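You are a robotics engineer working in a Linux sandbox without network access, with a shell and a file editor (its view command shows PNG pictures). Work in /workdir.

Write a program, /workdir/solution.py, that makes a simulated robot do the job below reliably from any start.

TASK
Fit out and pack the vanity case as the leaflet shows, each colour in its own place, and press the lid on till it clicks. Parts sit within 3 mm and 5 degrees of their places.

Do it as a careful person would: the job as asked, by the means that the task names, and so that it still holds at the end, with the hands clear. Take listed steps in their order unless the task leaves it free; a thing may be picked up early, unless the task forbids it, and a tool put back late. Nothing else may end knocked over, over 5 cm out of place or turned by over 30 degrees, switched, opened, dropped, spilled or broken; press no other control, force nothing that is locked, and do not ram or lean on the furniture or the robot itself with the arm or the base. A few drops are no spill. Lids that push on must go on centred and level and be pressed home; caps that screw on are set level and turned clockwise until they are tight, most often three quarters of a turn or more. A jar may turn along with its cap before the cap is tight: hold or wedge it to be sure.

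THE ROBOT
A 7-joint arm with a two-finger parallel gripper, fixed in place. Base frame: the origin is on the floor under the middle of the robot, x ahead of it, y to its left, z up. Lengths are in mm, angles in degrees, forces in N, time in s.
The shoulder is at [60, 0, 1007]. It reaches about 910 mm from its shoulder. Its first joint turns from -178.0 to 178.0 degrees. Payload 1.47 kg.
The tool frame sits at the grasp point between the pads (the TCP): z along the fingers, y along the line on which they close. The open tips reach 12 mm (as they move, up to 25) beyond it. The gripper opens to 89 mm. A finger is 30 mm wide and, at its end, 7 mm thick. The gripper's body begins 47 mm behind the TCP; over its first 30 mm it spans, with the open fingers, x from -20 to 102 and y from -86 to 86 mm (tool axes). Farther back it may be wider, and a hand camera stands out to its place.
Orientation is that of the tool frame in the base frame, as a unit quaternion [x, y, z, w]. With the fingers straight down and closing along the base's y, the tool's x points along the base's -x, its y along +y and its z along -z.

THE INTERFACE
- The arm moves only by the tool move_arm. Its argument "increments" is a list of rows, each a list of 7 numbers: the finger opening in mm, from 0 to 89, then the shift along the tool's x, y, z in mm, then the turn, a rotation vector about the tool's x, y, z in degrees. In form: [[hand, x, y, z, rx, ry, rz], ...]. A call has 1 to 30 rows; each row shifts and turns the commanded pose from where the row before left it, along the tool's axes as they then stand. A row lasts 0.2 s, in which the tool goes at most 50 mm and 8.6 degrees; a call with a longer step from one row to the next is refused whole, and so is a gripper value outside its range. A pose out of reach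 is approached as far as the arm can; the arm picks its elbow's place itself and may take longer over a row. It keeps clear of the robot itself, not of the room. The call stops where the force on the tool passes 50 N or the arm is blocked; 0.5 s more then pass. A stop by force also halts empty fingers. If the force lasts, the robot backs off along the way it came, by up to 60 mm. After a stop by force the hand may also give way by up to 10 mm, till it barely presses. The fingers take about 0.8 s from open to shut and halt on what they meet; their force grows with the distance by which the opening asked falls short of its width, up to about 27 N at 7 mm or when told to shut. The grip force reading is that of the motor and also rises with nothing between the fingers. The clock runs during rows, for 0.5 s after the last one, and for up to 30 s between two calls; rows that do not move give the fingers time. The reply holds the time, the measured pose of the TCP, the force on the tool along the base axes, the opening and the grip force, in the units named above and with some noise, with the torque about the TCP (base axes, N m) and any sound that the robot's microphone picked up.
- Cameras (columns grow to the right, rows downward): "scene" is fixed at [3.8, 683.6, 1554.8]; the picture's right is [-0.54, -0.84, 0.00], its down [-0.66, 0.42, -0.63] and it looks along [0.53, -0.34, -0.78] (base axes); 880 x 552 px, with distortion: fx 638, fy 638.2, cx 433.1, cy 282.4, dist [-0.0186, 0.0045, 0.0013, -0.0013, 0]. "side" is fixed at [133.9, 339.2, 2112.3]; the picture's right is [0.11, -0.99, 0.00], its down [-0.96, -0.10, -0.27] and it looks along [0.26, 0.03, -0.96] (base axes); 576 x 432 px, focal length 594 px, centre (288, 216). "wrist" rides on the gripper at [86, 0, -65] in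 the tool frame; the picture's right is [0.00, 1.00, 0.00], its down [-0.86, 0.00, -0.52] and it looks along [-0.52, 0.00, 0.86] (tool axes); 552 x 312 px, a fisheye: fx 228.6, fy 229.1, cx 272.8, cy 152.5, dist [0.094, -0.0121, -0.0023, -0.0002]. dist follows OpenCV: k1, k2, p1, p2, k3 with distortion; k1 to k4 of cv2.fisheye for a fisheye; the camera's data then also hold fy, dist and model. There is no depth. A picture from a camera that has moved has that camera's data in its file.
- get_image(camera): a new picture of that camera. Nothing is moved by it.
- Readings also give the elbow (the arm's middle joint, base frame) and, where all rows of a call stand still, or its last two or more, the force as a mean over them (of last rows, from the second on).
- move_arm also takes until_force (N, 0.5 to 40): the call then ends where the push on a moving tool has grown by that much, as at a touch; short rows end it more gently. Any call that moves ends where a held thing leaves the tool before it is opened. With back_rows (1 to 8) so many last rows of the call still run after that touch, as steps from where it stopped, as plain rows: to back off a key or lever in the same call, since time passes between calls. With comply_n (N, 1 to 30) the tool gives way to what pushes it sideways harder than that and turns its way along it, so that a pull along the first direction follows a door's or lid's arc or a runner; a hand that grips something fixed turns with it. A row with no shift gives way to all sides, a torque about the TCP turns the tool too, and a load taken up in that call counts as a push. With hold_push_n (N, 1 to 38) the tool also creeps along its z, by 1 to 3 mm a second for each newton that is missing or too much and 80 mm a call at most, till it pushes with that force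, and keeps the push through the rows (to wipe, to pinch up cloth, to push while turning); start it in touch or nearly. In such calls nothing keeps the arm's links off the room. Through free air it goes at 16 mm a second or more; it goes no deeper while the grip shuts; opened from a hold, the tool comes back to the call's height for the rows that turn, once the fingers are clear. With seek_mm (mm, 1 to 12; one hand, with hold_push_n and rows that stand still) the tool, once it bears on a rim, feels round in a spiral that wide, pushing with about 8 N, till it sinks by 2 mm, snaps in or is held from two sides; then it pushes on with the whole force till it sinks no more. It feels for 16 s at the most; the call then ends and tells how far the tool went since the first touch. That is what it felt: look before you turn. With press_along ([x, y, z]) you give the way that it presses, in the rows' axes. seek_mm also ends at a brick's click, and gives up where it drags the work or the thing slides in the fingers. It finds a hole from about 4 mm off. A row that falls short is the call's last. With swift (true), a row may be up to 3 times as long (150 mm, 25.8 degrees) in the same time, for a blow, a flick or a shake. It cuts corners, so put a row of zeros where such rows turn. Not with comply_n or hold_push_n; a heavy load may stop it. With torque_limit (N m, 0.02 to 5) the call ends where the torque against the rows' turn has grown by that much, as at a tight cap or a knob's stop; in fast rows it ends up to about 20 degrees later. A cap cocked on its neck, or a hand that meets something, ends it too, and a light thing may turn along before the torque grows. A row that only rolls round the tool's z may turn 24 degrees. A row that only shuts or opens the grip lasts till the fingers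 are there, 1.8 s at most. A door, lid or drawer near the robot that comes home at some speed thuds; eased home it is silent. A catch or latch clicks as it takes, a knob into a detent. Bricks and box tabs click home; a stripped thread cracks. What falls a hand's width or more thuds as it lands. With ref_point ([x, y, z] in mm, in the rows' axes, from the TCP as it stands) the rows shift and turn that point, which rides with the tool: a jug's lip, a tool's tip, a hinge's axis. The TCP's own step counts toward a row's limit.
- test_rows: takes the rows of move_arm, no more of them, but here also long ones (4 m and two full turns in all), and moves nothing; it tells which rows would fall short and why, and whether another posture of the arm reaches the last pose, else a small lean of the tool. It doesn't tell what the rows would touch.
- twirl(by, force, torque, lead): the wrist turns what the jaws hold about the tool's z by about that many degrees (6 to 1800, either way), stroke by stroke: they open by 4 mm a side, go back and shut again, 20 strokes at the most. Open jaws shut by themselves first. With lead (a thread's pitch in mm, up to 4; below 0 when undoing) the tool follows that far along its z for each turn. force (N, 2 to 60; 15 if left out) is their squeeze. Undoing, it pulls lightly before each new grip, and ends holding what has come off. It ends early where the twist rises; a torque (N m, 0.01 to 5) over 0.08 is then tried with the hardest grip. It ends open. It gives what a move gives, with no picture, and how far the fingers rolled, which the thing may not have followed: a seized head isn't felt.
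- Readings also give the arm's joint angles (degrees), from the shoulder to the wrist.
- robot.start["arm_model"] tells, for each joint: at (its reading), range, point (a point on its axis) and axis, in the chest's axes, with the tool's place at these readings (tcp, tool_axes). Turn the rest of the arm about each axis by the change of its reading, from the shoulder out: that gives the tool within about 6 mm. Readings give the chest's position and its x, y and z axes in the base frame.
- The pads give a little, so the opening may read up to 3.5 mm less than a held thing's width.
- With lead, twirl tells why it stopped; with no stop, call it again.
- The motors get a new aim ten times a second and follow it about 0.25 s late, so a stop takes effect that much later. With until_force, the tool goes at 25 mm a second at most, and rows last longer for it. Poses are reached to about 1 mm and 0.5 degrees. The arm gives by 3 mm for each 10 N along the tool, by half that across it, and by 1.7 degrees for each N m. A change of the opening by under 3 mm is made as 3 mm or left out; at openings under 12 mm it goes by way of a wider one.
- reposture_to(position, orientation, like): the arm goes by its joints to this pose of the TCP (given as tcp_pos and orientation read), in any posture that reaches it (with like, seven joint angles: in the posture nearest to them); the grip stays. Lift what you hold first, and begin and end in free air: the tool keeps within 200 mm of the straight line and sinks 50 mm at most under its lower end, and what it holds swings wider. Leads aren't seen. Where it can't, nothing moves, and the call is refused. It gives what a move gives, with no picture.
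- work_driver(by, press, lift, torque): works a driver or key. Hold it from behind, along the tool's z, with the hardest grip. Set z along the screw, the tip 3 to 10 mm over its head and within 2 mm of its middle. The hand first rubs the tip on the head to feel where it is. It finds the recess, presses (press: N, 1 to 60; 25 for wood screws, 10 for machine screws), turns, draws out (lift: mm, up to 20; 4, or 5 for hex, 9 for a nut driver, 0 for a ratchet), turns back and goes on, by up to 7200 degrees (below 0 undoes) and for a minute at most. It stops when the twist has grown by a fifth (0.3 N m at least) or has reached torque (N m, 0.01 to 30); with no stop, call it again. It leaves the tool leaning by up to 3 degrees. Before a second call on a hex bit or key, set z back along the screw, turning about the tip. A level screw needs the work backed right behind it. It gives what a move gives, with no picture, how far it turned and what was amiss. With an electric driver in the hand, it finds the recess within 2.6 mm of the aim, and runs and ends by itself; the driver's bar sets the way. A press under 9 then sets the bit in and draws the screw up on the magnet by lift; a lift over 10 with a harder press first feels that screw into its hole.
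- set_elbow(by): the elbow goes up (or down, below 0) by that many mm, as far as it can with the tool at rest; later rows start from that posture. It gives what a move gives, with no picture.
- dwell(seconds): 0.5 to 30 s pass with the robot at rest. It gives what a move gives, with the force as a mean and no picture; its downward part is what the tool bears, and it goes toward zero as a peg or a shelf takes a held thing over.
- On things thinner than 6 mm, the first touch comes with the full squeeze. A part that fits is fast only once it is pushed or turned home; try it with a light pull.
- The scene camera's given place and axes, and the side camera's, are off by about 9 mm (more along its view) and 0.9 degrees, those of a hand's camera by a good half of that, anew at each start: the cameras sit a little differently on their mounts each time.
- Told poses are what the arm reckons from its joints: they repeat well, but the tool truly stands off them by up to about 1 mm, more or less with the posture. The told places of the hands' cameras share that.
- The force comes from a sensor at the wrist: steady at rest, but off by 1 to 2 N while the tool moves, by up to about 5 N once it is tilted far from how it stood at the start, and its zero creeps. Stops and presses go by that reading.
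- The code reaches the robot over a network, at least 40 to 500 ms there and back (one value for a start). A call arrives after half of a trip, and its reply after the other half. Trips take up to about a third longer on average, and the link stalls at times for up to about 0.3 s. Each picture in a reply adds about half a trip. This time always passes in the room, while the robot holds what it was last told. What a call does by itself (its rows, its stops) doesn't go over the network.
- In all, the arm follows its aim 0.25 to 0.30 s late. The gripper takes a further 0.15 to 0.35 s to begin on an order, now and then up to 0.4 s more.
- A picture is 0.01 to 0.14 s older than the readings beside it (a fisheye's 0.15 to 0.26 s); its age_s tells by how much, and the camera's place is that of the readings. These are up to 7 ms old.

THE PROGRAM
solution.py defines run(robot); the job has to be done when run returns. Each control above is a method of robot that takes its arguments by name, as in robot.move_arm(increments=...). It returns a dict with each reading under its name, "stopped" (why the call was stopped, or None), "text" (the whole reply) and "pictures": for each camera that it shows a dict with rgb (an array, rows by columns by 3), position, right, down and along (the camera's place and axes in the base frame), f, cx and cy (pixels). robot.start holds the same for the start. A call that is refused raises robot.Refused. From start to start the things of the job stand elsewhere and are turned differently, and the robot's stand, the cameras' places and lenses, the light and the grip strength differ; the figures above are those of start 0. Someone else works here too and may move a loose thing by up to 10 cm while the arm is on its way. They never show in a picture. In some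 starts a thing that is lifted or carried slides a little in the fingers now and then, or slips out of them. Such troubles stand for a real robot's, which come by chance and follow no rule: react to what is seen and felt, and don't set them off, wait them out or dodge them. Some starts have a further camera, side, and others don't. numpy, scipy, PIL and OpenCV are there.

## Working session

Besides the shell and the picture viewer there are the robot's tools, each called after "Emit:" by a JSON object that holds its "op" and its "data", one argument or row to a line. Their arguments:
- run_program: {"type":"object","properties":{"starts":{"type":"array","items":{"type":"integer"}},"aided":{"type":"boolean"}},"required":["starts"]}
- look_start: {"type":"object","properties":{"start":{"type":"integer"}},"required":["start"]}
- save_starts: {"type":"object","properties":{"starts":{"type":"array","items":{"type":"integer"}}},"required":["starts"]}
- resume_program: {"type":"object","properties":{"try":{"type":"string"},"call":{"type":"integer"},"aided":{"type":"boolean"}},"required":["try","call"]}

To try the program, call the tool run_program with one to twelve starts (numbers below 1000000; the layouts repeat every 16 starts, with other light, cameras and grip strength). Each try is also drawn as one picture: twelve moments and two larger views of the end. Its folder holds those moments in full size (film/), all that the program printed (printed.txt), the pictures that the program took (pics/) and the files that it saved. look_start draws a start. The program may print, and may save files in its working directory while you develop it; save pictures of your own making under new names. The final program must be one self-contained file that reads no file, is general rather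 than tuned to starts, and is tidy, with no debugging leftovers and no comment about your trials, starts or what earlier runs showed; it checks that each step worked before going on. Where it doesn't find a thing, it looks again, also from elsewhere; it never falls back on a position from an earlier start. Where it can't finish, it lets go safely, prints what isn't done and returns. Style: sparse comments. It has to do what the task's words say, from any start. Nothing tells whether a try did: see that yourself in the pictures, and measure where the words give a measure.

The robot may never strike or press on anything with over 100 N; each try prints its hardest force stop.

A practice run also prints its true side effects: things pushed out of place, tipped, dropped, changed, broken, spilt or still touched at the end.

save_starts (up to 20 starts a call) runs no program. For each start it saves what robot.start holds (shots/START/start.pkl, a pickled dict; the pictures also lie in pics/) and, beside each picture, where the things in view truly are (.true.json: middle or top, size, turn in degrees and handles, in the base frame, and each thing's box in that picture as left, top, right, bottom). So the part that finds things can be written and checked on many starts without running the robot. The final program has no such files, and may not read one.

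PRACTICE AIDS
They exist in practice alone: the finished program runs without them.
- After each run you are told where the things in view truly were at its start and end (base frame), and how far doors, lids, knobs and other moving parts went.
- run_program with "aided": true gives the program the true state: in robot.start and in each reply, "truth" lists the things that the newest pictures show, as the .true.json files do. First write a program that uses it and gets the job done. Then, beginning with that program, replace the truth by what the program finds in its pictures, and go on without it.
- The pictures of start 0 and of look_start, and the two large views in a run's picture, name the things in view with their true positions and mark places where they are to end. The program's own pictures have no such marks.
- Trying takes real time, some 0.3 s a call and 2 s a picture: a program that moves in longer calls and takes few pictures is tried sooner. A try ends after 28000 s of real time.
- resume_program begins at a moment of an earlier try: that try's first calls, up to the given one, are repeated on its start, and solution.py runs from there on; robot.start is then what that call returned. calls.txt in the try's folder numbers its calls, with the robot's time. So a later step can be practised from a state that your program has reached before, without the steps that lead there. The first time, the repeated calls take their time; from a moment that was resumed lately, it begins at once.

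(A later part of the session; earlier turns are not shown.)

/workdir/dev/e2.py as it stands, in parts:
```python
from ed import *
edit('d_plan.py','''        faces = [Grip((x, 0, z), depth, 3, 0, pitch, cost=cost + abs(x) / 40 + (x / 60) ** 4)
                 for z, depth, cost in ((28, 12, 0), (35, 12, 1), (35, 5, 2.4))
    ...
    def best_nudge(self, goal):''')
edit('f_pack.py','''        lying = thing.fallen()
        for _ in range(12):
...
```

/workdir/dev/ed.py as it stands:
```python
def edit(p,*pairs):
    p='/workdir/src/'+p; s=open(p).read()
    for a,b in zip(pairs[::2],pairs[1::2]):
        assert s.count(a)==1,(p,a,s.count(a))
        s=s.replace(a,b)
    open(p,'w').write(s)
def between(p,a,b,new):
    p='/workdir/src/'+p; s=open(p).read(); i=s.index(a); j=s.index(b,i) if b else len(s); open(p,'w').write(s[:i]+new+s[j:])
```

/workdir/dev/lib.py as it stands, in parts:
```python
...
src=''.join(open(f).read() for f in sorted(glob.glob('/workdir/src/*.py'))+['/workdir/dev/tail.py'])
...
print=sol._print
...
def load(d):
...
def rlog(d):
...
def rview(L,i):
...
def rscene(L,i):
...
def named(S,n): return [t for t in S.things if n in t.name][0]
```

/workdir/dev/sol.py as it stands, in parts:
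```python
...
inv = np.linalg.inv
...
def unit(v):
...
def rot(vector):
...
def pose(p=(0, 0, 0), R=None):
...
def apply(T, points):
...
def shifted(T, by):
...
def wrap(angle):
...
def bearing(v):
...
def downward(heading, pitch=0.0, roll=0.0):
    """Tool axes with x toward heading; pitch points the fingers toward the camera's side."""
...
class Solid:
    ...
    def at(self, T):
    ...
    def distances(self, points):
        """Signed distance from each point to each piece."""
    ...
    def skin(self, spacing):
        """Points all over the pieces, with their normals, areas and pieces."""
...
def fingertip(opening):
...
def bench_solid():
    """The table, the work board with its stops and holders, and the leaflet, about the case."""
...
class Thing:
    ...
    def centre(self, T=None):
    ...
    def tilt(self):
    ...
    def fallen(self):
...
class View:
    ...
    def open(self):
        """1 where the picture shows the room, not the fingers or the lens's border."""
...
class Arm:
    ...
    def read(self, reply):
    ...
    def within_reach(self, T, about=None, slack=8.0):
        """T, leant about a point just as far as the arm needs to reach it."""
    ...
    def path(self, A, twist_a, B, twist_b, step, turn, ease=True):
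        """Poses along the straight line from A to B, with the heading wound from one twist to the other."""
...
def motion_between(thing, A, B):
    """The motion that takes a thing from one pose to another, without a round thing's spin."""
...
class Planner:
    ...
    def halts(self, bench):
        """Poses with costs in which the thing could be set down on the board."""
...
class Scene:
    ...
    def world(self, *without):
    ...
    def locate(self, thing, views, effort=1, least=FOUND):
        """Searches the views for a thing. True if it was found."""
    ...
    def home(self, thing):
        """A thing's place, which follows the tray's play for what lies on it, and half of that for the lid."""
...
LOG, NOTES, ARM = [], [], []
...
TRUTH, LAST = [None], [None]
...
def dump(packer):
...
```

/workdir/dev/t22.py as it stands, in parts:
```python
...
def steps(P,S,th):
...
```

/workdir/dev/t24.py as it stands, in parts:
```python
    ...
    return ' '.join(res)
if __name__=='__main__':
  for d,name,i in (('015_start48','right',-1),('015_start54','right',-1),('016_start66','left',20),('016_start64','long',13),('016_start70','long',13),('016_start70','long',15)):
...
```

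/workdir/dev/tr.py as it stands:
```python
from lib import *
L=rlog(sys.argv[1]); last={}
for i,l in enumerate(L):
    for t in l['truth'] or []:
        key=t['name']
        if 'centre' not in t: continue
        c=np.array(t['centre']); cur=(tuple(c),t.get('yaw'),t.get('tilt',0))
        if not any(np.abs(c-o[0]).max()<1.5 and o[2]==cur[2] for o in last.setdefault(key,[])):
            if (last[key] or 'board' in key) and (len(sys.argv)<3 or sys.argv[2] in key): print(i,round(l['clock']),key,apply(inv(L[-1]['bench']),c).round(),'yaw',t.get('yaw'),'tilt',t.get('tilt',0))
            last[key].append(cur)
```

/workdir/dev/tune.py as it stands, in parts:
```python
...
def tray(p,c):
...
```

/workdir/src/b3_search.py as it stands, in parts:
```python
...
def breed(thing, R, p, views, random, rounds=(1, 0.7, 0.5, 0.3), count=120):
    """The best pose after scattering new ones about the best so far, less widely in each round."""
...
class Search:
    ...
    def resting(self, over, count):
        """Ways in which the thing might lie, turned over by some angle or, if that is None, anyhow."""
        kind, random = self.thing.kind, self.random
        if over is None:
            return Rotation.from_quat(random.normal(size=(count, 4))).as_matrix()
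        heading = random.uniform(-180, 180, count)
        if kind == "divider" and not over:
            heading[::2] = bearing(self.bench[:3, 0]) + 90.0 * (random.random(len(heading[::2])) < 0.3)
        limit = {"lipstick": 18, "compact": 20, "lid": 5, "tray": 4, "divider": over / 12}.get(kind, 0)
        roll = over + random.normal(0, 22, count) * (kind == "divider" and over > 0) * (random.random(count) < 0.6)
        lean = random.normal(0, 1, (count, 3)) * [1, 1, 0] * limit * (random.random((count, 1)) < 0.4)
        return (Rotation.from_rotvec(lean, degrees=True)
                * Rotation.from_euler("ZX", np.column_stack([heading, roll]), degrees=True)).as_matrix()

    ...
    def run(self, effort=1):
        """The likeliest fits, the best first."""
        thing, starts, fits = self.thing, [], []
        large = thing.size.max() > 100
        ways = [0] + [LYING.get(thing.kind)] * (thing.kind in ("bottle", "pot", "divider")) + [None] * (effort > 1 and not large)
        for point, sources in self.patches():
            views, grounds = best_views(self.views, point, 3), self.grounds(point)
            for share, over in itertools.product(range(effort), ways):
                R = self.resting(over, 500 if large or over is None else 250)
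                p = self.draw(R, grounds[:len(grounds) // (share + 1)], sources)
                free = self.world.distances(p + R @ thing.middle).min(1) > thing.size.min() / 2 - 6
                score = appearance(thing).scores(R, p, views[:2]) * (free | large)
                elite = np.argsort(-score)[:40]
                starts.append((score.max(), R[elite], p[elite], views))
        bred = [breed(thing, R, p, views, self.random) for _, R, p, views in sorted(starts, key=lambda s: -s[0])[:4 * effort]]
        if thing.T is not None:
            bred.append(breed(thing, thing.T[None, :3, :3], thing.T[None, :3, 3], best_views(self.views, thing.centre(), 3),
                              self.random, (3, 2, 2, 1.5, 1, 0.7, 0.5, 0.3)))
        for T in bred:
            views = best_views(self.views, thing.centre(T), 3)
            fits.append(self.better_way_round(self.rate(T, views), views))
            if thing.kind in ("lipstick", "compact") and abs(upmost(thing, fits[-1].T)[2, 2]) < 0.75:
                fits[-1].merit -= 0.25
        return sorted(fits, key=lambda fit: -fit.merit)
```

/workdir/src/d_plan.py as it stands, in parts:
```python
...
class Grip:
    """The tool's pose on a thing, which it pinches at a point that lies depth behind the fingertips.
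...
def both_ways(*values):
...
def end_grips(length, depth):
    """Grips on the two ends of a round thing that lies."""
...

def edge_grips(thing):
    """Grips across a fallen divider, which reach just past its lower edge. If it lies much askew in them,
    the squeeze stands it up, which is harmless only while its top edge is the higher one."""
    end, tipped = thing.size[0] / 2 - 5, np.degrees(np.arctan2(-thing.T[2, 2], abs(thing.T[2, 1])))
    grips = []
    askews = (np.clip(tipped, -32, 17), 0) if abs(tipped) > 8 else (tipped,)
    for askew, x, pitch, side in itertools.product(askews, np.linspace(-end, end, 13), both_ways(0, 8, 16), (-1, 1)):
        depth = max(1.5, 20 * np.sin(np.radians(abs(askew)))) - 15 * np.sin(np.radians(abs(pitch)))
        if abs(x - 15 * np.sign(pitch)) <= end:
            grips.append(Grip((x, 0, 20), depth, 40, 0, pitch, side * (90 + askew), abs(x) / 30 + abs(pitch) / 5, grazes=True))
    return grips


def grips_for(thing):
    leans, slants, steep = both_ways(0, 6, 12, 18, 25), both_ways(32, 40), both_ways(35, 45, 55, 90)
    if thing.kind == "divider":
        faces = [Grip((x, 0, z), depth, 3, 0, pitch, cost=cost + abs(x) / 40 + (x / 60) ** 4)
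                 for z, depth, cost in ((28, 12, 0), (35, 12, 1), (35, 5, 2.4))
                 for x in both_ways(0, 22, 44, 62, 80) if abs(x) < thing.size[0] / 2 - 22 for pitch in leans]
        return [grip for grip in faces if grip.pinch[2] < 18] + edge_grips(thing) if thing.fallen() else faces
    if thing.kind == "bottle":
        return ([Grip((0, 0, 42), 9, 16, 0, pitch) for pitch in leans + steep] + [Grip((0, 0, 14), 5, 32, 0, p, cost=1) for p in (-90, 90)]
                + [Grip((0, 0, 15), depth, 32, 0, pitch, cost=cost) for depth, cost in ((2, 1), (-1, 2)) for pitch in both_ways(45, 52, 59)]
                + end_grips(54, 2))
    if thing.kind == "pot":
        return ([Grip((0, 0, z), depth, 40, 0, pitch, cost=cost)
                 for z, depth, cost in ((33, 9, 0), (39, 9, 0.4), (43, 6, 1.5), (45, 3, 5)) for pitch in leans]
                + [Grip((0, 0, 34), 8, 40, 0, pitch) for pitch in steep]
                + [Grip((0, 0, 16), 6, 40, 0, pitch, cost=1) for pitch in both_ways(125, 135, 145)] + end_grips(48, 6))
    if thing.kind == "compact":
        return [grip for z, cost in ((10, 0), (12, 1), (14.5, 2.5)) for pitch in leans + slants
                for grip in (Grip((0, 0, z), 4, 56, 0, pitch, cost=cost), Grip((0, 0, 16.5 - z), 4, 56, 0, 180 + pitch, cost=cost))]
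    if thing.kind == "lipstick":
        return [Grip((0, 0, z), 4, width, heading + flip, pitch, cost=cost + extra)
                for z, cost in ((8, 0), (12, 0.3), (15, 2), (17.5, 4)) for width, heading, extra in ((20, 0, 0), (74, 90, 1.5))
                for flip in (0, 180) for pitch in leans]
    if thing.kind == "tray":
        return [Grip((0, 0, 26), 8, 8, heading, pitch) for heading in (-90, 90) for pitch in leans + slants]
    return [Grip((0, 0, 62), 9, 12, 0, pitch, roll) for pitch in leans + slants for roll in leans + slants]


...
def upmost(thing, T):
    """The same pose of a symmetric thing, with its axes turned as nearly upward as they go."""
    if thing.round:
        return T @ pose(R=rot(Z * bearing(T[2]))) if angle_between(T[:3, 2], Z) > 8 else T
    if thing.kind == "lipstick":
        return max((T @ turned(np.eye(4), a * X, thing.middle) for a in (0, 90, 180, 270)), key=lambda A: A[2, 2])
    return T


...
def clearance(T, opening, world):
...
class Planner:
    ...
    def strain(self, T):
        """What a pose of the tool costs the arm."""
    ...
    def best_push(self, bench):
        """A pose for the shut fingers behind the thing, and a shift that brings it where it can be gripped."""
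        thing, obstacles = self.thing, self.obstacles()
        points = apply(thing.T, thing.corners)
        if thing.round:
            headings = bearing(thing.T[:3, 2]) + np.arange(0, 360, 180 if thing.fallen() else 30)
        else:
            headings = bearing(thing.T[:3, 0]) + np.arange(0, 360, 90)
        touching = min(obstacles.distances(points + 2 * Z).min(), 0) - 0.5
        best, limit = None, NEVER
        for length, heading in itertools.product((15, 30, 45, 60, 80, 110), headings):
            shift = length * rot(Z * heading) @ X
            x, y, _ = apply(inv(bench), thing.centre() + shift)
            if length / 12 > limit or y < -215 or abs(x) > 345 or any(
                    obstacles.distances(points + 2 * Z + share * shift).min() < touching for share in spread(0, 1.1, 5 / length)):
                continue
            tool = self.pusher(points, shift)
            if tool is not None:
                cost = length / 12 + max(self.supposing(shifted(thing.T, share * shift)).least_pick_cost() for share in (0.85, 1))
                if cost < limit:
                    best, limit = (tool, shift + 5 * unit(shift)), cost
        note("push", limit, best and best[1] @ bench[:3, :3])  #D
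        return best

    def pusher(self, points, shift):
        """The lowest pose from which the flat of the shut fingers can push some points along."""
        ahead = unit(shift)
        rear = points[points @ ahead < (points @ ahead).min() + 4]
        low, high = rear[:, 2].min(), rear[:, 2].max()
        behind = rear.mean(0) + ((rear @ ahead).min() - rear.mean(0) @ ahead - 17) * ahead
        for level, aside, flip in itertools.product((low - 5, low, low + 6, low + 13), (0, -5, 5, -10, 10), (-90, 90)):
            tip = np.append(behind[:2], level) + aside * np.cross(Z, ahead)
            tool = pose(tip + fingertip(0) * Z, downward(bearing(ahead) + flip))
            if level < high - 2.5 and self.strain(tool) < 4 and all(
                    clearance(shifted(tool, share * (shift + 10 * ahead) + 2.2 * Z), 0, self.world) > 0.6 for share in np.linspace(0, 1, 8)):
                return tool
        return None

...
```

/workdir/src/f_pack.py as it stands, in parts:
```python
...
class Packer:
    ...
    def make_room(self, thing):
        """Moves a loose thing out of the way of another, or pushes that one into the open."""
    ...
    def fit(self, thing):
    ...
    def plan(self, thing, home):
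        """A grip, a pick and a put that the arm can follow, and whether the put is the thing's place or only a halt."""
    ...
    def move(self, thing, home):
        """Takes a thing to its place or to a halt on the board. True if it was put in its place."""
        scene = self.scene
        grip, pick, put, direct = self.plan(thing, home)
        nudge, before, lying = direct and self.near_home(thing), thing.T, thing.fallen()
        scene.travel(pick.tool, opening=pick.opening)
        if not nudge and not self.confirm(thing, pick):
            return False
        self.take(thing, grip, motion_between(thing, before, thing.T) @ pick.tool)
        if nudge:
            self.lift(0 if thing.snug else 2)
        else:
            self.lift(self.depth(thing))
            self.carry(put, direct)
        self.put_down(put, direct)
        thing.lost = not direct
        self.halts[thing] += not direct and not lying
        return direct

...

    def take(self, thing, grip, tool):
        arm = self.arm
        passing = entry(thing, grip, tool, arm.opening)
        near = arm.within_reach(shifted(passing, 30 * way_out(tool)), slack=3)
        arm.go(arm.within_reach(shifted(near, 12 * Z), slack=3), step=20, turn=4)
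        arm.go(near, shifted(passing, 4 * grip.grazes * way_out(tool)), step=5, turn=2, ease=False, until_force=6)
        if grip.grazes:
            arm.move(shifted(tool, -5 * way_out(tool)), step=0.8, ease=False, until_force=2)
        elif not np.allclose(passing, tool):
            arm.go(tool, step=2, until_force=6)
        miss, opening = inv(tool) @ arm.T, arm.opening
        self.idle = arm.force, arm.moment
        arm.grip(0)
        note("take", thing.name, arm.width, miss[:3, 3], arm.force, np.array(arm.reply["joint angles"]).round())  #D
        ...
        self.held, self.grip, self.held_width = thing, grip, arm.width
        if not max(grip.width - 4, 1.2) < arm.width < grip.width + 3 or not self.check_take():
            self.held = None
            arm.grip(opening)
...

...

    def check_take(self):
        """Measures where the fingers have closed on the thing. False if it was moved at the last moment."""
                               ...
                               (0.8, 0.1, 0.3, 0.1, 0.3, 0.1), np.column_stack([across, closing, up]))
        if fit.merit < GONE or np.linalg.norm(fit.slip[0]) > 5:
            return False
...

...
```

View /workdir/v/a.png

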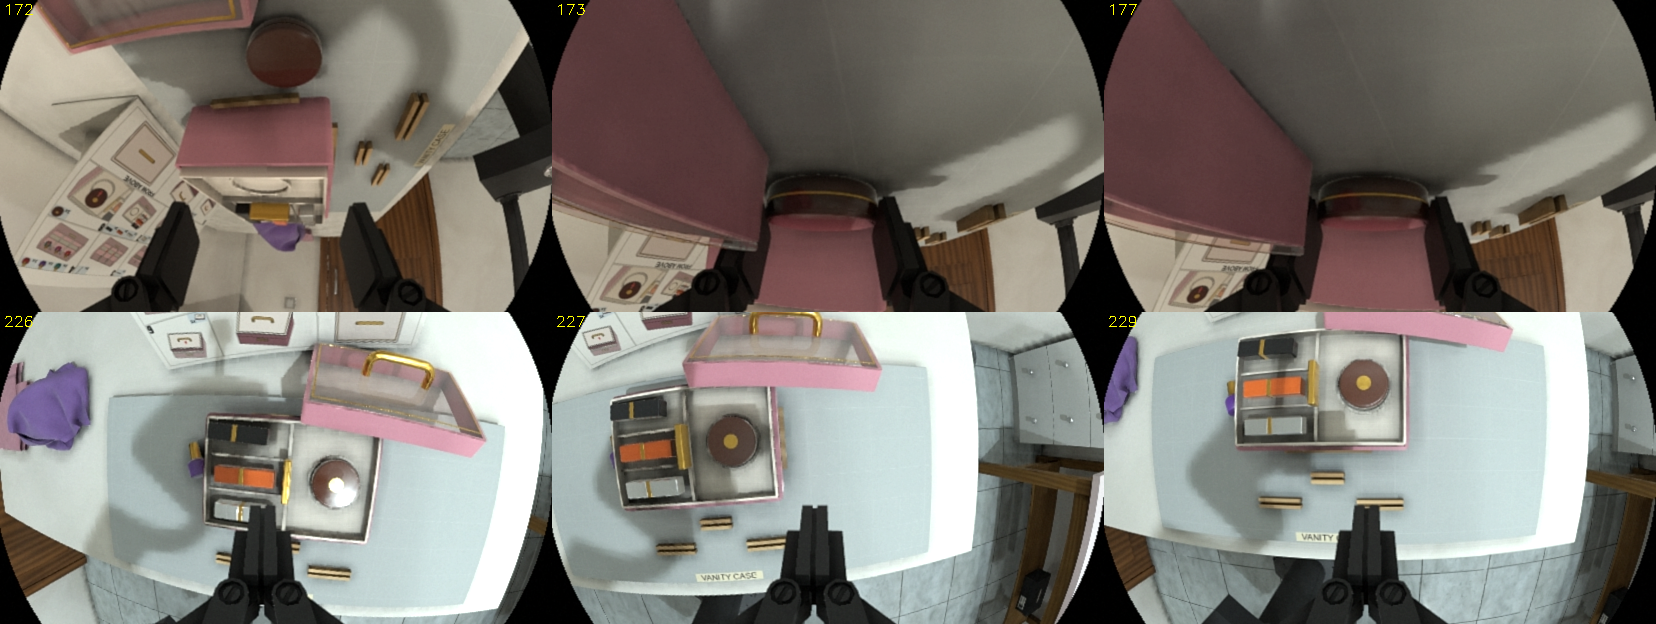

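```bash
cd /workdir/dev; export OMP_NUM_THREADS=1; python3 - <<'EOF'
from ed import *
edit('b3_search.py','''        if over is None:
            return Rotation.from_quat(random.normal(size=(count, 4))).as_matrix()
        heading = random.uniform(-180, 180, count)
''','''        if over is None and kind not in ("tray", "lid"):
            return Rotation.from_quat(random.normal(size=(count, 4))).as_matrix()
        heading = random.uniform(-180, 180, count)
        if over is None:
            leans = random.normal(0, 8, (count, 2)) + random.uniform(-45, 45, (count, 1)) * np.eye(2)[random.integers(2, size=count)] * (1, 0.6)
            return Rotation.from_euler("ZXY", np.column_stack([heading, leans]), degrees=True).as_matrix()
''','''[None] * (effort > 1 and not large)
''','''[None] * (effort > 1 and thing.kind != "divider")
        rounds = (4, 4, 3, 3, 2, 2, 1.5, 1) * (effort > 1 and thing.kind in ("tray", "lid")) + (1, 0.7, 0.5, 0.3)
''','''bred = [breed(thing, R, p, views, self.random) for''','''bred = [breed(thing, R, p, views, self.random, rounds) for''')
EOF
cat > t33.py <<'EOF'
from lib import *
for run,name,cases in (('027_start76','lid',((227,(226,227),2),(230,range(226,231),2),(237,range(226,238),3))),):
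  L=rlog(run)
  for i,V,eff in cases:
   for keepT in (1,0):
    S=rscene(L,i); th=named(S,name); NOTES.clear(); t0=time.time()
    if not keepT: th.T=None
    print(S.locate(th,[rview(L,k) for k in V],eff),NOTES,th.T is not None and th.tilt(),time.time()-t0)
EOF
python3 t33.py; grep -n "tray" ../runs/027_start77/notes.txt | cut -c1-170; python3 tr.py 027_start77 tray
```

```text
True ['   0.0 p-1  locate lid [0.95 0.95 0.94] err [-0.1 -0.   1.9] yaw 0 tilt 43'] 41.90550372954198 8.37144684791565
True ['   0.0 p-1  locate lid [0.95 0.95 0.94] err [-0.1 -0.   1.9] yaw 0 tilt 43'] 41.90550372954198 7.106094837188721
True ['   0.0 p-1  locate lid [0.96 0.96 0.96] err [-0.5  2.  -0.2] yaw 0 tilt 43'] 42.89678257493423 12.473956108093262
True ['   0.0 p-1  locate lid [0.96 0.96 0.96] err [-0.5  2.  -0.2] yaw 0 tilt 43'] 42.89678257493423 10.936193704605103
True ['   0.0 p-1  locate lid [0.96 0.96 0.96] err [-0.5  2.  -0.2] yaw 0 tilt 43'] 42.87474874056009 22.21050786972046
True ['   0.0 p-1  locate lid [0.96 0.96 0.96] err [-0.5  2.  -0.2] yaw 0 tilt 43'] 42.87474874056009 20.290924787521362
13:  44.9 p10  locate tray [ 1.43 -0.3  -0.52] err [ 0.4 -0.1 -0.2] yaw -0 tilt 0
507:1323.2 p154 recheck tray 1.51 0.81 506 6.28 err [ 1.6  0.6 -0.2] yaw 0 tilt 0
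508:1328.5 p156 locate tray [1.54] err [ 0.9  0.5 -0.2] yaw 0 tilt 0
509:1328.5 p156 PRINT tray: it has moved
511:1331.6 p157 recheck tray 1.53 0.81 517 0.35 err [ 1.   0.4 -0.1] yaw 0 tilt 0
512:1338.1 p157 take tray 8.10 [-0.13 -0.63  0.07] [ 0.5 -0.8  0.7] [ 44.  29.  18. 108. -12.  45.  22.]
515:1346.0 p158 PRINT tray: the arm stopped: stopped in row 16: the held thing left the tool; the commanded pose is now the measured one
516:1356.0 p160 locate tray [0.72 0.58 0.38] err [ -8.3  -0.4 -18.6] yaw -1 tilt 22
517:1367.7 p163 locate tray [0.8  0.76 0.3 ] err [ -3.7   2.  -18.8] yaw 2 tilt 22
518:1397.0 p170 locate tray [0.83 0.82 0.8 ] err [ 1.   1.2 -9.9] yaw 1 tilt 22
519:1438.5 p179 locate tray [0.83 0.8  0.8 ] err [ -3.5   1.3 -16.7] yaw 1 tilt 22
520:1438.5 p179 PRINT tray: the tray was not found
521:1464.6 p181 locate tray [0.8  0.72 0.34] err [ -0.7   0.8 -11.9] yaw -0 tilt 22
522:1476.4 p184 locate tray [0.82 0.79 0.  ] err [ -3.6   2.  -15.8] yaw 1 tilt 22
523:1505.2 p191 locate tray [1.41 0.83 0.81] err [ 1.1  0.6 -0.1] yaw 0 tilt 22
525:1522.6 p192 recheck tray 1.40 0.75 491 0.52 err [ 0.9  0.6 -0.1] yaw 0 tilt 22
526:1529.3 p192 take tray 8.10 [-0.41  0.24 -0.27] [ 0.5 -0.4  0.8] [107.  36. -51. 108.   7.  55.  11.]
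556:1679.7 p196 inspect tray 0.75 1.39 1012 [1.09 2.12 4.97] [5.19 3.09] err [0.5 0.6 0.8] yaw -0 tilt 4
558:1688.6 p196 take tray 8.10 [ 0.04 -0.25  0.35] [ 0.6 -0.1  0.8] [ 56.  19. -25. 112.   8.  54. -19.]
581:1806.3 p199 inspect tray 0.82 1.47 1019 [-0.61 -0.09  4.97] [5.1  3.59] err [0.5 0.8 0.8] yaw 0 tilt 4
583:1815.2 p199 take tray 8.10 [-0.36 -0.15  0.56] [ 0.1 -0.3  0.8] [ 34.  17.  -1. 112.  -0.  54. -11.]
600:1905.7 p202 inspect tray 0.72 1.35 1018 [-0.88  3.28  3.34] [3.91 4.34] err [ 0.4  0.2 -0.9] yaw 1 tilt 4
602:1914.6 p202 take tray 8.10 [-0.66 -0.41 -0.38] [-0.2 -0.1  0.4] [ 20.  17.  13. 112.  -5.  52.  -8.]
609:1933.0 p205 inspect tray 0.64 1.24 1013 [1.53 2.29 1.74] [2.66 3.29] err [ 1.1 -0.  -2.5] yaw 0 tilt 4
610:1933.0 p205 PRINT tray: in place
74 757 lift-out tray [-254.   28.   17.] yaw -44.0 tilt 0
159 1353 lift-out tray [-192.   14.   55.] yaw -45.0 tilt 22
194 1539 lift-out tray [  0. -49. 118.] yaw -45.0 tilt 0
195 1677 lift-out tray [ 0. -1. 83.] yaw -44.0 tilt 4
198 1804 lift-out tray [-1.  2. 83.] yaw -46.0 tilt 4
201 1903 lift-out tray [ 1.  4. 83.] yaw -46.0 tilt 4
233 2177 lift-out tray [ 1.  2. 83.] yaw -46.0 tilt 3
246 2315 lift-out tray [-2. 12. 84.] yaw -42.0 tilt 14
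253 2389 lift-out tray [ 0. 12. 83.] yaw -45.0 tilt 13
257 2411 lift-out tray [-1. 12. 83.] yaw -46.0 tilt 9
258 2430 lift-out tray [-2. 14. 83.] yaw -45.0 tilt 10
262 2459 lift-out tray [-2. 14. 83.] yaw -45.0 tilt 9
266 2507 lift-out tray [-2. 17. 84.] yaw -44.0 tilt 10
270 2531 lift-out tray [-2. 17. 84.] yaw -45.0 tilt 9
273 2566 lift-out tray [-2. 19. 84.] yaw -44.0 tilt 9
320 2908 lift-out tray [-2.  8. 82.] yaw -45.0 tilt 9
335 3031 lift-out tray [-1.  7. 82.] yaw -44.0 tilt 13
336 3054 lift-out tray [-1.  7. 81.] yaw -44.0 tilt 14
341 3156 lift-out tray [-2.  4. 81.] yaw -45.0 tilt 10
344 3228 lift-out tray [-2.  4. 81.] yaw -45.0 tilt 11
348 3250 lift-out tray [-2.  4. 81.] yaw -45.0 tilt 13
349 3369 lift-out tray [ 0.  3. 81.] yaw -45.0 tilt 12
353 3392 lift-out tray [ 0.  3. 81.] yaw -45.0 tilt 14
354 3486 lift-out tray [ 0.  3. 81.] yaw -45.0 tilt 13
```

```bash
cd /workdir/dev; export OMP_NUM_THREADS=1; sed -i "s/(('027_start76','lid',.*/(('027_start77','tray',((160,(159,160),2),(163,range(159,164),2))),):/" t33.py; python3 t33.py
python3 - <<'EOF'
from ed import *
edit('f_pack.py','''        self.take(thing, grip, motion_between(thing, before, thing.T) @ pick.tool)''','''        self.take(thing, grip, motion_between(thing, before, thing.T) @ pick.tool, 5 if direct else 9)''',
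'def take(self, thing, grip, tool):','def take(self, thing, grip, tool, leeway):','not self.check_take():','not self.check_take(leeway):',
'def check_take(self):','def check_take(self, leeway):','np.linalg.norm(fit.slip[0]) > 5:','np.linalg.norm(fit.slip[0]) > leeway:')
EOF
cat > t34.py <<'EOF'
"""t34.py FIRST LAST [kinds]: chains of plans from random landing places, ideal execution"""
from lib import *
class A(Arm):
    def __init__(s): s.shoulder=np.array([60,0,1007.])
    def can_follow(s,w): return True
    def contorted(s): return False
RUNS={}
for d in sorted(glob.glob('/workdir/runs/0*/log.pkl')):
    n=d.split('/')[-2]
    if n[:3]>='014' and n[:3] not in ('019','022','023','024','026') and n!='020_start104' and n!='020_start111': RUNS[int(n.split('start')[1])%16]=n
if not os.path.exists('layouts.pkl'):
    out={}
    for k,n in RUNS.items():
        L=rlog(n); i=next(i for i,l in enumerate(L) if i>10 and all(T is not None for T,_ in l['things']))
        out[k]=dict(bench=L[-1]['bench'],case=L[i]['case'],things=[T for T,_ in L[i]['things']])
    pickle.dump(out,open('layouts.pkl','wb'))
LAY=pickle.load(open('layouts.pkl','rb'))
def setup(seed,kinds):
    rnd=np.random.default_rng(seed); k=sorted(LAY)[seed%len(LAY)]; l=LAY[k]
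    S=Scene(A()); S.bench,S.case.T=l['bench'],l['case']; S.fixtures=bench_solid().at(S.bench)
    for t,T in zip(S.things,l['things']): t.T,t.lost=T,False
    th=rnd.choice([t for t in S.things if t.kind in kinds])
    for t in S.things[:S.things.index(th)]: t.T=S.home(t); t.done=True
    W=S.world(th); src=apply(inv(S.bench),th.centre()); dst=th.place[:3,3]
    for _ in range(500):
        p=src[:2]+(dst-src)[:2]*rnd.uniform(0,.35)+rnd.normal(0,45,2)
        over={'bottle':102.5,'pot':rnd.choice([90,90,90,0,180]),'compact':rnd.choice([0,180]),'divider':90}.get(th.kind,0)
        R=rot(Z*rnd.uniform(0,360))@rot(X*over); P=(th.corners-th.middle)@R.T+[*p,0]
        on=abs(p[0])<365 and -230<p[1]<110
        if p[1]<-255 or (abs(p[0])<112 and abs(p[1])<77): continue
        T=S.bench@pose(np.array([*p,-P[:,2].min()-18*(not on)+0.3])-R@th.middle,R)
        if W.distances(apply(T,np.vstack([th.corners,th.solid.skin(6)[0]]))).min()>0.1: break
    th.T=T
    P=Packer.__new__(Packer); P.arm=S.arm; P.scene=S; P.placings,P.halts=collections.Counter(),collections.Counter()
    return k,S,th,P
def chain(seed,kinds):
    k,S,th,P=setup(seed,kinds); steps=[]; t0=time.time(); start=apply(inv(S.bench),th.centre()).round(); tilt=th.tilt(); yaw=wrap(bearing(th.T[:3,2 if th.round else 0])+45)
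    def push(thing,tool,shift): thing.T=shifted(thing.T,shift-5*unit(shift)); steps.append(f'push{np.linalg.norm(shift):.0f}')
    def aside(o):
        steps.append('aside:'+o.name.split()[0]); g,pick,put,d=P.plan(o,False); o.T=put.T; P.halts[o]+=1
    P.push,P.shift_aside,P.recover=push,aside,lambda t:None
    sol.print=lambda *a:None
    ok=False
    for n in range(10):
        try:
            lying=th.fallen(); g,pick,put,direct=P.plan(th,True); th.T=put.T; steps.append('home' if direct else f'halt{th.tilt():.0f}'); P.halts[th]+=not direct and not lying
            if direct: ok=True; break
        except Cramped:
            m=len(steps); P.make_room(th)
            if len(steps)==m: steps.append('stuck'); break
    print('OK  ' if ok else 'FAIL',seed,'L',k,th.name,start,f'tilt {tilt:.0f} yaw {yaw:.0f} r {np.linalg.norm((apply(S.bench,start)-S.arm.shoulder)[:2]):.0f}',' '.join(steps),round(time.time()-t0),flush=True)
if __name__=='__main__':
    seeds=eval(sys.argv[1]); kinds=sys.argv[2].split(',') if len(sys.argv)>2 else ('bottle','pot')
    for s in seeds: chain(s,kinds)
EOF
python3 t34.py 'range(1)'; (timeout 500 python3 t34.py 'range(1,80,2)' > /tmp/c1.txt &  timeout 500 python3 t34.py 'range(2,80,2)' > /tmp/c2.txt; wait); cat /tmp/c1.txt /tmp/c2.txt | sort
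```

```text
True ['   0.0 p-1  locate tray [1.36 1.36 1.36] err [1.3 0.8 0.3] yaw 0 tilt 22'] 22.27133790993475 5.357109546661377
True ['   0.0 p-1  locate tray [1.36 1.36 1.36] err [1.3 0.8 0.3] yaw 0 tilt 22'] 22.27133790993475 4.4169628620147705
True ['   0.0 p-1  locate tray [1.39 1.39 1.39] err [ 1.   0.5 -0.1] yaw 0 tilt 22'] 22.15291709447276 9.649388790130615
True ['   0.0 p-1  locate tray [1.39 1.39 1.39] err [ 1.   0.5 -0.1] yaw 0 tilt 22'] 22.15291709447276 8.048364162445068
OK   0 L 0 yellow pot [ -59. -201.   24.] tilt 0 yaw 45 r 505 home 1
OK   1 L 1 teal bottle [-199. -124.   13.] tilt 102 yaw 62 r 539 halt102 halt0 home 7
OK   10 L 10 blue pot [-215.  -15.   24.] tilt 180 yaw -41 r 641 halt90 halt0 home 7
OK   11 L 11 red bottle [ -34. -189.   13.] tilt 102 yaw 43 r 470 halt102 halt0 home 10
OK   12 L 12 green pot [-270. -111.   20.] tilt 90 yaw -89 r 546 halt0 home 2
OK   13 L 13 yellow pot [-183. -105.   20.] tilt 90 yaw 13 r 406 halt90 halt0 home 7
OK   14 L 15 red bottle [-311. -223.   13.] tilt 102 yaw 107 r 521 halt102 halt0 home 6
OK   15 L 0 yellow pot [-119. -212.   24.] tilt 0 yaw 45 r 492 home 1
OK   16 L 1 green pot [-130. -116.   20.] tilt 90 yaw -82 r 540 halt0 home 2
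OK   17 L 2 blue pot [-338. -154.   24.] tilt 180 yaw 49 r 455 halt90 halt0 home 5
OK   18 L 3 yellow pot [-118. -226.   20.] tilt 90 yaw 113 r 379 halt0 home 3
OK   19 L 4 green pot [-137. -192.   20.] tilt 90 yaw 168 r 463 halt0 home 3
OK   2 L 2 yellow pot [-194. -196.   20.] tilt 90 yaw 172 r 411 halt0 home 3
OK   20 L 5 yellow pot [-149. -147.   20.] tilt 90 yaw -64 r 358 halt90 halt0 home 8
OK   21 L 6 purple bottle [-312.  -84.   13.] tilt 102 yaw -97 r 491 halt102 halt0 home 10
OK   22 L 7 blue pot [-436. -229.    2.] tilt 90 yaw -94 r 439 halt0 home 3
OK   23 L 8 red bottle [-238. -158.   13.] tilt 102 yaw -143 r 503 halt102 halt0 home 7
OK   24 L 9 teal bottle [-257. -199.   13.] tilt 102 yaw 115 r 407 halt102 halt0 home 9
OK   25 L 10 green pot [-200. -161.   20.] tilt 90 yaw 45 r 494 halt0 home 2
OK   26 L 11 yellow pot [-147.  -94.   20.] tilt 90 yaw 107 r 561 halt90 halt0 home 7
OK   27 L 12 red bottle [-151. -213.   13.] tilt 102 yaw 38 r 444 halt0 home 1
OK   28 L 13 green pot [-141. -146.   20.] tilt 90 yaw 29 r 359 halt90 halt0 home 7
OK   29 L 15 yellow pot [-335. -168.   20.] tilt 90 yaw -83 r 581 halt0 home 2
OK   3 L 3 blue pot [-358. -201.   20.] tilt 90 yaw 66 r 449 halt0 home 2
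OK   30 L 0 red bottle [-250. -157.   13.] tilt 102 yaw -138 r 565 halt102 halt0 home 10
OK   31 L 1 green pot [-166. -226.   24.] tilt 180 yaw -76 r 433 halt90 halt0 home 5
OK   32 L 2 yellow pot [-157. -114.   20.] tilt 90 yaw 129 r 498 halt0 home 3
OK   33 L 3 yellow pot [-137. -184.   20.] tilt 90 yaw 39 r 420 halt0 home 2
OK   34 L 4 red bottle [-232.  -87.   13.] tilt 102 yaw -90 r 581 halt0 home 1
OK   35 L 5 red bottle [ -83. -116.   13.] tilt 102 yaw -32 r 395 halt102 halt0 home 9
OK   36 L 6 teal bottle [-228. -110.   13.] tilt 102 yaw 94 r 429 halt102 halt0 home 10
OK   37 L 7 red bottle [   2. -177.   13.] tilt 102 yaw -21 r 475 halt0 home 1
OK   38 L 8 purple bottle [-122.  103.   13.] tilt 102 yaw -76 r 758 halt102 halt0 home 5
OK   39 L 9 yellow pot [-148. -138.   20.] tilt 90 yaw -165 r 469 halt0 home 2
OK   4 L 4 blue pot [-262. -139.   24.] tilt 180 yaw 45 r 538 halt90 halt0 home 7
OK   40 L 10 green pot [-206. -101.   24.] tilt 0 yaw 45 r 554 home 1
OK   41 L 11 green pot [-260.  -79.   24.] tilt 180 yaw 36 r 595 halt90 halt0 home 5
OK   42 L 12 red bottle [-112. -133.   13.] tilt 102 yaw -177 r 529 halt102 halt0 home 6
OK   43 L 13 green pot [ -80. -208.   20.] tilt 90 yaw -106 r 297 halt0 home 2
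OK   44 L 15 blue pot [-143. -138.   20.] tilt 90 yaw -141 r 566 halt0 home 2
OK   45 L 0 yellow pot [ -24. -211.   20.] tilt 90 yaw 136 r 500 halt0 home 1
OK   46 L 1 green pot [-205. -149.   24.] tilt 180 yaw -59 r 515 halt90 halt0 home 5
OK   47 L 2 red bottle [-185. -204.   13.] tilt 102 yaw -180 r 404 halt0 home 1
OK   48 L 3 red bottle [-136. -126.   13.] tilt 102 yaw -52 r 478 halt0 home 1
OK   49 L 4 red bottle [-222. -127.   13.] tilt 102 yaw -85 r 540 halt102 halt0 home 7
OK   5 L 5 blue pot [-167.  -77.   20.] tilt 90 yaw 145 r 428 halt90 halt0 home 8
OK   50 L 5 blue pot [-115. -110.   20.] tilt 90 yaw -95 r 397 halt0 home 2
OK   51 L 6 teal bottle [-225.  -96.   13.] tilt 102 yaw 175 r 441 halt0 home 1
OK   52 L 7 yellow pot [-144. -159.   24.] tilt 0 yaw 45 r 449 home 1
OK   53 L 8 blue pot [-265. -217.   20.] tilt 90 yaw 150 r 450 halt0 home 2
OK   54 L 9 purple bottle [ -18. -189.   13.] tilt 102 yaw 49 r 455 halt102 halt0 home 7
OK   55 L 10 yellow pot [-192. -104.   24.] tilt 180 yaw -179 r 550 halt90 halt0 home 5
OK   56 L 11 teal bottle [-153. -204.   13.] tilt 102 yaw -79 r 452 halt102 halt0 home 7
OK   57 L 12 red bottle [-129. -203.   13.] tilt 102 yaw 156 r 457 halt102 halt0 home 8
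OK   58 L 13 green pot [-183. -227.   20.] tilt 90 yaw -39 r 287 halt0 home 2
OK   59 L 15 blue pot [-222. -107.   20.] tilt 90 yaw 63 r 607 halt90 halt0 home 4
OK   6 L 6 teal bottle [-337. -108.   13.] tilt 102 yaw 29 r 485 halt0 home 2
OK   60 L 0 purple bottle [-311. -175.   13.] tilt 102 yaw 108 r 566 halt102 halt0 home 8
OK   61 L 1 teal bottle [-266. -123.   13.] tilt 102 yaw -91 r 555 halt102 halt0 home 6
OK   62 L 2 teal bottle [-177. -221.   13.] tilt 102 yaw -12 r 389 halt0 home 1
OK   63 L 3 teal bottle [-295. -173.   13.] tilt 102 yaw 92 r 452 halt102 halt0 home 7
OK   64 L 4 green pot [-154. -174.   24.] tilt 180 yaw 60 r 482 halt90 halt0 home 5
OK   65 L 5 purple bottle [  -7. -196.   13.] tilt 102 yaw -140 r 343 halt0 home 1
OK   66 L 6 yellow pot [ -14. -219.   24.] tilt 180 yaw -53 r 289 halt90 halt0 home 6
OK   67 L 7 blue pot [-392. -222.    2.] tilt 90 yaw 65 r 424 halt90 halt0 home 5
OK   68 L 8 teal bottle [ -87. -215.   13.] tilt 102 yaw 4 r 445 halt0 home 1
OK   69 L 9 red bottle [ -92. -129.   13.] tilt 102 yaw 15 r 488 halt102 halt0 home 7
OK   7 L 7 yellow pot [-133. -207.   20.] tilt 90 yaw 19 r 403 halt0 home 3
OK   70 L 10 green pot [-130. -154.   20.] tilt 90 yaw 75 r 500 halt90 halt0 home 6
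OK   71 L 11 yellow pot [-174. -154.   20.] tilt 90 yaw -74 r 504 halt0 home 2
OK   72 L 12 yellow pot [-162. -165.   24.] tilt 180 yaw 113 r 491 halt90 halt0 home 4
OK   73 L 13 blue pot [-432. -246.    2.] tilt 90 yaw -53 r 414 halt0 home 3
OK   74 L 15 purple bottle [-161. -100.   13.] tilt 102 yaw 132 r 606 halt102 halt0 home 6
OK   75 L 0 green pot [  -6. -188.   20.] tilt 90 yaw -179 r 526 halt0 home 3
OK   76 L 1 green pot [-108. -111.   24.] tilt 180 yaw 21 r 544 halt90 halt0 home 5
OK   77 L 2 red bottle [-146. -120.   13.] tilt 102 yaw -98 r 494 halt0 home 1
OK   78 L 3 blue pot [-297. -188.   20.] tilt 90 yaw 115 r 438 halt0 home 2
OK   79 L 4 red bottle [-251. -104.   13.] tilt 102 yaw -45 r 569 halt102 halt0 home 6
OK   8 L 8 blue pot [-328. -173.   20.] tilt 90 yaw 51 r 510 halt90 halt0 home 7
OK   9 L 9 teal bottle [-293. -171.   13.] tilt 102 yaw -121 r 441 halt0 home 1
```

```bash
cd /workdir/dev; export OMP_NUM_THREADS=1; python3 - <<'EOF'
s=open('t34.py').read()
s=s.replace("        over={'bottle'","        if seed>=1000: p=np.array([rnd.uniform(115,380)*(-1 if th.kind in ('bottle','pot') else 1),rnd.uniform(-70,100)])\n        over={'bottle'")
s=s.replace("-18*(not on)+0.3]","-18*(not on)+0.3+(4 if seed>=1000 and S.tray.solid.at(S.tray.T).distances(apply(S.bench,[[*p,2]])).min()<0 else 0)]")
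open('t34.py','w').write(s)
EOF
(timeout 560 python3 t34.py 'range(1001,1070,2)' > /tmp/c1.txt &  timeout 560 python3 t34.py 'range(1000,1070,2)' > /tmp/c2.txt; wait); cat /tmp/c1.txt /tmp/c2.txt | sort | awk '/^FAIL/ || /push|aside/'; cat /tmp/c1.txt /tmp/c2.txt | wc -l
```

```text
FAIL 1003 L 13 purple bottle [-133.  -44.   13.] tilt 102 yaw 78 r 461 stuck 9
FAIL 1019 L 15 teal bottle [-175.   84.   13.] tilt 102 yaw 132 r 790 stuck 7
FAIL 1023 L 3 purple bottle [-318.   60.   17.] tilt 102 yaw -172 r 682 aside:tray aside:tray aside:tray stuck 38
FAIL 1030 L 10 teal bottle [-223.   72.   13.] tilt 102 yaw 64 r 728 stuck 10
FAIL 1034 L 15 green pot [-149.  -21.   20.] tilt 90 yaw 19 r 684 aside:tray stuck 11
FAIL 1044 L 9 purple bottle [-307.  -20.   17.] tilt 102 yaw 166 r 592 aside:tray aside:tray aside:tray stuck 31
FAIL 1046 L 11 red bottle [-115.   99.   13.] tilt 102 yaw 179 r 753 stuck 6
FAIL 1047 L 12 red bottle [-140.   39.   13.] tilt 102 yaw -59 r 696 stuck 9
FAIL 1050 L 0 teal bottle [-142.  -48.   13.] tilt 102 yaw 72 r 657 stuck 8
FAIL 1053 L 3 purple bottle [-149.  -62.   13.] tilt 102 yaw 14 r 541 aside:tray aside:tray aside:tray stuck 34
FAIL 1054 L 4 purple bottle [-294.  -21.   17.] tilt 102 yaw -26 r 660 aside:tray aside:tray aside:tray stuck 38
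FAIL 1055 L 5 teal bottle [-314.   63.   17.] tilt 102 yaw 167 r 589 aside:tray aside:tray aside:tray stuck 50
FAIL 1064 L 15 blue pot [-140.   31.   20.] tilt 90 yaw -101 r 735 stuck 8
FAIL 1065 L 0 yellow pot [-122.   93.   20.] tilt 90 yaw 4 r 797 stuck 5
OK   1022 L 2 yellow pot [-285.   67.   24.] tilt 90 yaw -9 r 669 push20 halt90 halt0 home 9
OK   1032 L 12 teal bottle [-139.   81.   13.] tilt 102 yaw -123 r 738 push20 halt102 halt0 home 18
OK   1039 L 4 green pot [-140.  -66.   20.] tilt 90 yaw -160 r 589 aside:tray halt0 home 8
70
```

```bash
cd /workdir/dev; export OMP_NUM_THREADS=1; python3 - <<'EOF'
from ed import *
between('d_plan.py','''    if thing.kind == "bottle":''','''    if thing.kind == "compact":''','''    if thing.kind == "bottle":
        return ([Grip((0, 0, 42), 9, 16, 0, pitch) for pitch in leans + steep]
                + [Grip((0, 0, 15), depth, 32, 0, pitch, cost=cost) for depth, cost in ((2, 1), (-1, 2)) for pitch in both_ways(45, 52, 59)]
                + (side_grips(15, 32, 102) + side_grips(38, 16, 102) + end_grips(54, 2) if thing.fallen() else []))
    if thing.kind == "pot":
        return ([Grip((0, 0, z), depth, 40, 0, pitch, cost=cost)
                 for z, depth, cost in ((33, 9, 0), (39, 9, 0.4), (43, 6, 1.5), (45, 3, 5)) for pitch in leans]
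                + [Grip((0, 0, 34), 8, 40, 0, pitch) for pitch in steep]
                + [Grip((0, 0, 16), 6, 40, 0, pitch, cost=1) for pitch in both_ways(125, 135, 145)]
                + (side_grips(24, 40, 90) + end_grips(48, 6) if thing.fallen() else []))
''')
edit('d_plan.py','''def edge_grips(thing):''','''def side_grips(z, width, over):
    """Grips from above on a round thing that lies, turned over by some angle."""
    return [Grip((0, 0, z), depth - abs(lean) / 6, width, 0, side * (over + lean), cost=cost)
            for depth, cost in ((5, 1), (1, 2.5)) for lean in both_ways(0, 12, 24, 36) for side in (-1, 1)]


def edge_grips(thing):''',
'''        if thing.round:
            headings = bearing(thing.T[:3, 2]) + np.arange(0, 360, 180 if thing.fallen() else 30)
        else:
            headings = bearing(thing.T[:3, 0]) + np.arange(0, 360, 90)
''','''        if thing.round:
            headings = [(bearing(thing.T[:3, 2]) + turn, 5 * (thing.fallen() and turn % 180 > 0)) for turn in range(0, 360, 20)]
        else:
            headings = [(bearing(thing.T[:3, 0]) + turn, 5 * (turn % 90 > 0)) for turn in range(0, 360, 30)]
''','''        for length, heading in itertools.product((15, 30, 45, 60, 80, 110), headings):''','''        for length, (heading, wayward) in itertools.product((15, 30, 45, 60, 80, 110, 150), headings):''',
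'if length / 12 > limit or y','if length / 12 + wayward > limit or y',
'cost = length / 12 + max(','cost = length / 12 + wayward + max(',
'''            tool = pose(tip + fingertip(0) * Z, downward(bearing(ahead) + flip))
            if level < high - 2.5 and self.strain(tool) < 4 and all(
''','''            upright = pose(tip + fingertip(0) * Z, downward(bearing(ahead) + flip))
            R = min((self.arm.within_reach(shifted(upright, s), tip + s, 12) for s in (0 * shift, shift)), key=lambda T: -T[2, 2])[:3, :3]
            tool = pose(tip - fingertip(0) * R[:, 2] + np.abs(R[2, :2]) @ (15, 7) * Z, R)
            if level < high - 2.5 and self.strain(tool) < 7 and clearance(tool, 0, self.thing.solid.at(self.thing.T)) > 2 and all(
''')
edit('d_plan.py','key=lambda T: -T[2, 2])[:3, :3]','key=lambda T: -T[2, 2])[:3, :3]')
EOF
F=$(cat /tmp/c1.txt /tmp/c2.txt | awk '/^FAIL/ || /push|aside/ {print $2}' | sort | tr '\n' ','); echo $F > /tmp/F; (timeout 560 python3 t34.py "[$F][::2]" > /tmp/d1.txt &  timeout 560 python3 t34.py "[$F][1::2]" > /tmp/d2.txt; wait); cat /tmp/d1.txt /tmp/d2.txt | sort
```

```text
FAIL 1003 L 13 purple bottle [-133.  -44.   13.] tilt 102 yaw 78 r 461 aside:tray aside:tray aside:tray stuck 84
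FAIL 1065 L 0 yellow pot [-122.   93.   20.] tilt 90 yaw 4 r 797 stuck 39
OK   1019 L 15 teal bottle [-175.   84.   13.] tilt 102 yaw 132 r 790 halt102 halt0 home 14
OK   1022 L 2 yellow pot [-285.   67.   24.] tilt 90 yaw -9 r 669 halt0 home 3
OK   1023 L 3 purple bottle [-318.   60.   17.] tilt 102 yaw -172 r 682 halt102 halt0 home 15
OK   1030 L 10 teal bottle [-223.   72.   13.] tilt 102 yaw 64 r 728 halt102 halt0 home 17
OK   1032 L 12 teal bottle [-139.   81.   13.] tilt 102 yaw -123 r 738 push20 halt102 halt0 home 35
OK   1034 L 15 green pot [-149.  -21.   20.] tilt 90 yaw 19 r 684 halt90 halt0 home 10
OK   1039 L 4 green pot [-140.  -66.   20.] tilt 90 yaw -160 r 589 halt0 home 3
OK   1044 L 9 purple bottle [-307.  -20.   17.] tilt 102 yaw 166 r 592 halt102 halt0 home 16
OK   1046 L 11 red bottle [-115.   99.   13.] tilt 102 yaw 179 r 753 halt102 halt0 home 18
OK   1047 L 12 red bottle [-140.   39.   13.] tilt 102 yaw -59 r 696 push50 halt102 halt0 home 43
OK   1050 L 0 teal bottle [-142.  -48.   13.] tilt 102 yaw 72 r 657 halt102 halt0 home 20
OK   1053 L 3 purple bottle [-149.  -62.   13.] tilt 102 yaw 14 r 541 halt102 halt0 home 17
OK   1054 L 4 purple bottle [-294.  -21.   17.] tilt 102 yaw -26 r 660 halt102 halt0 home 17
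OK   1055 L 5 teal bottle [-314.   63.   17.] tilt 102 yaw 167 r 589 halt102 halt0 home 19
OK   1064 L 15 blue pot [-140.   31.   20.] tilt 90 yaw -101 r 735 halt0 home 3
```

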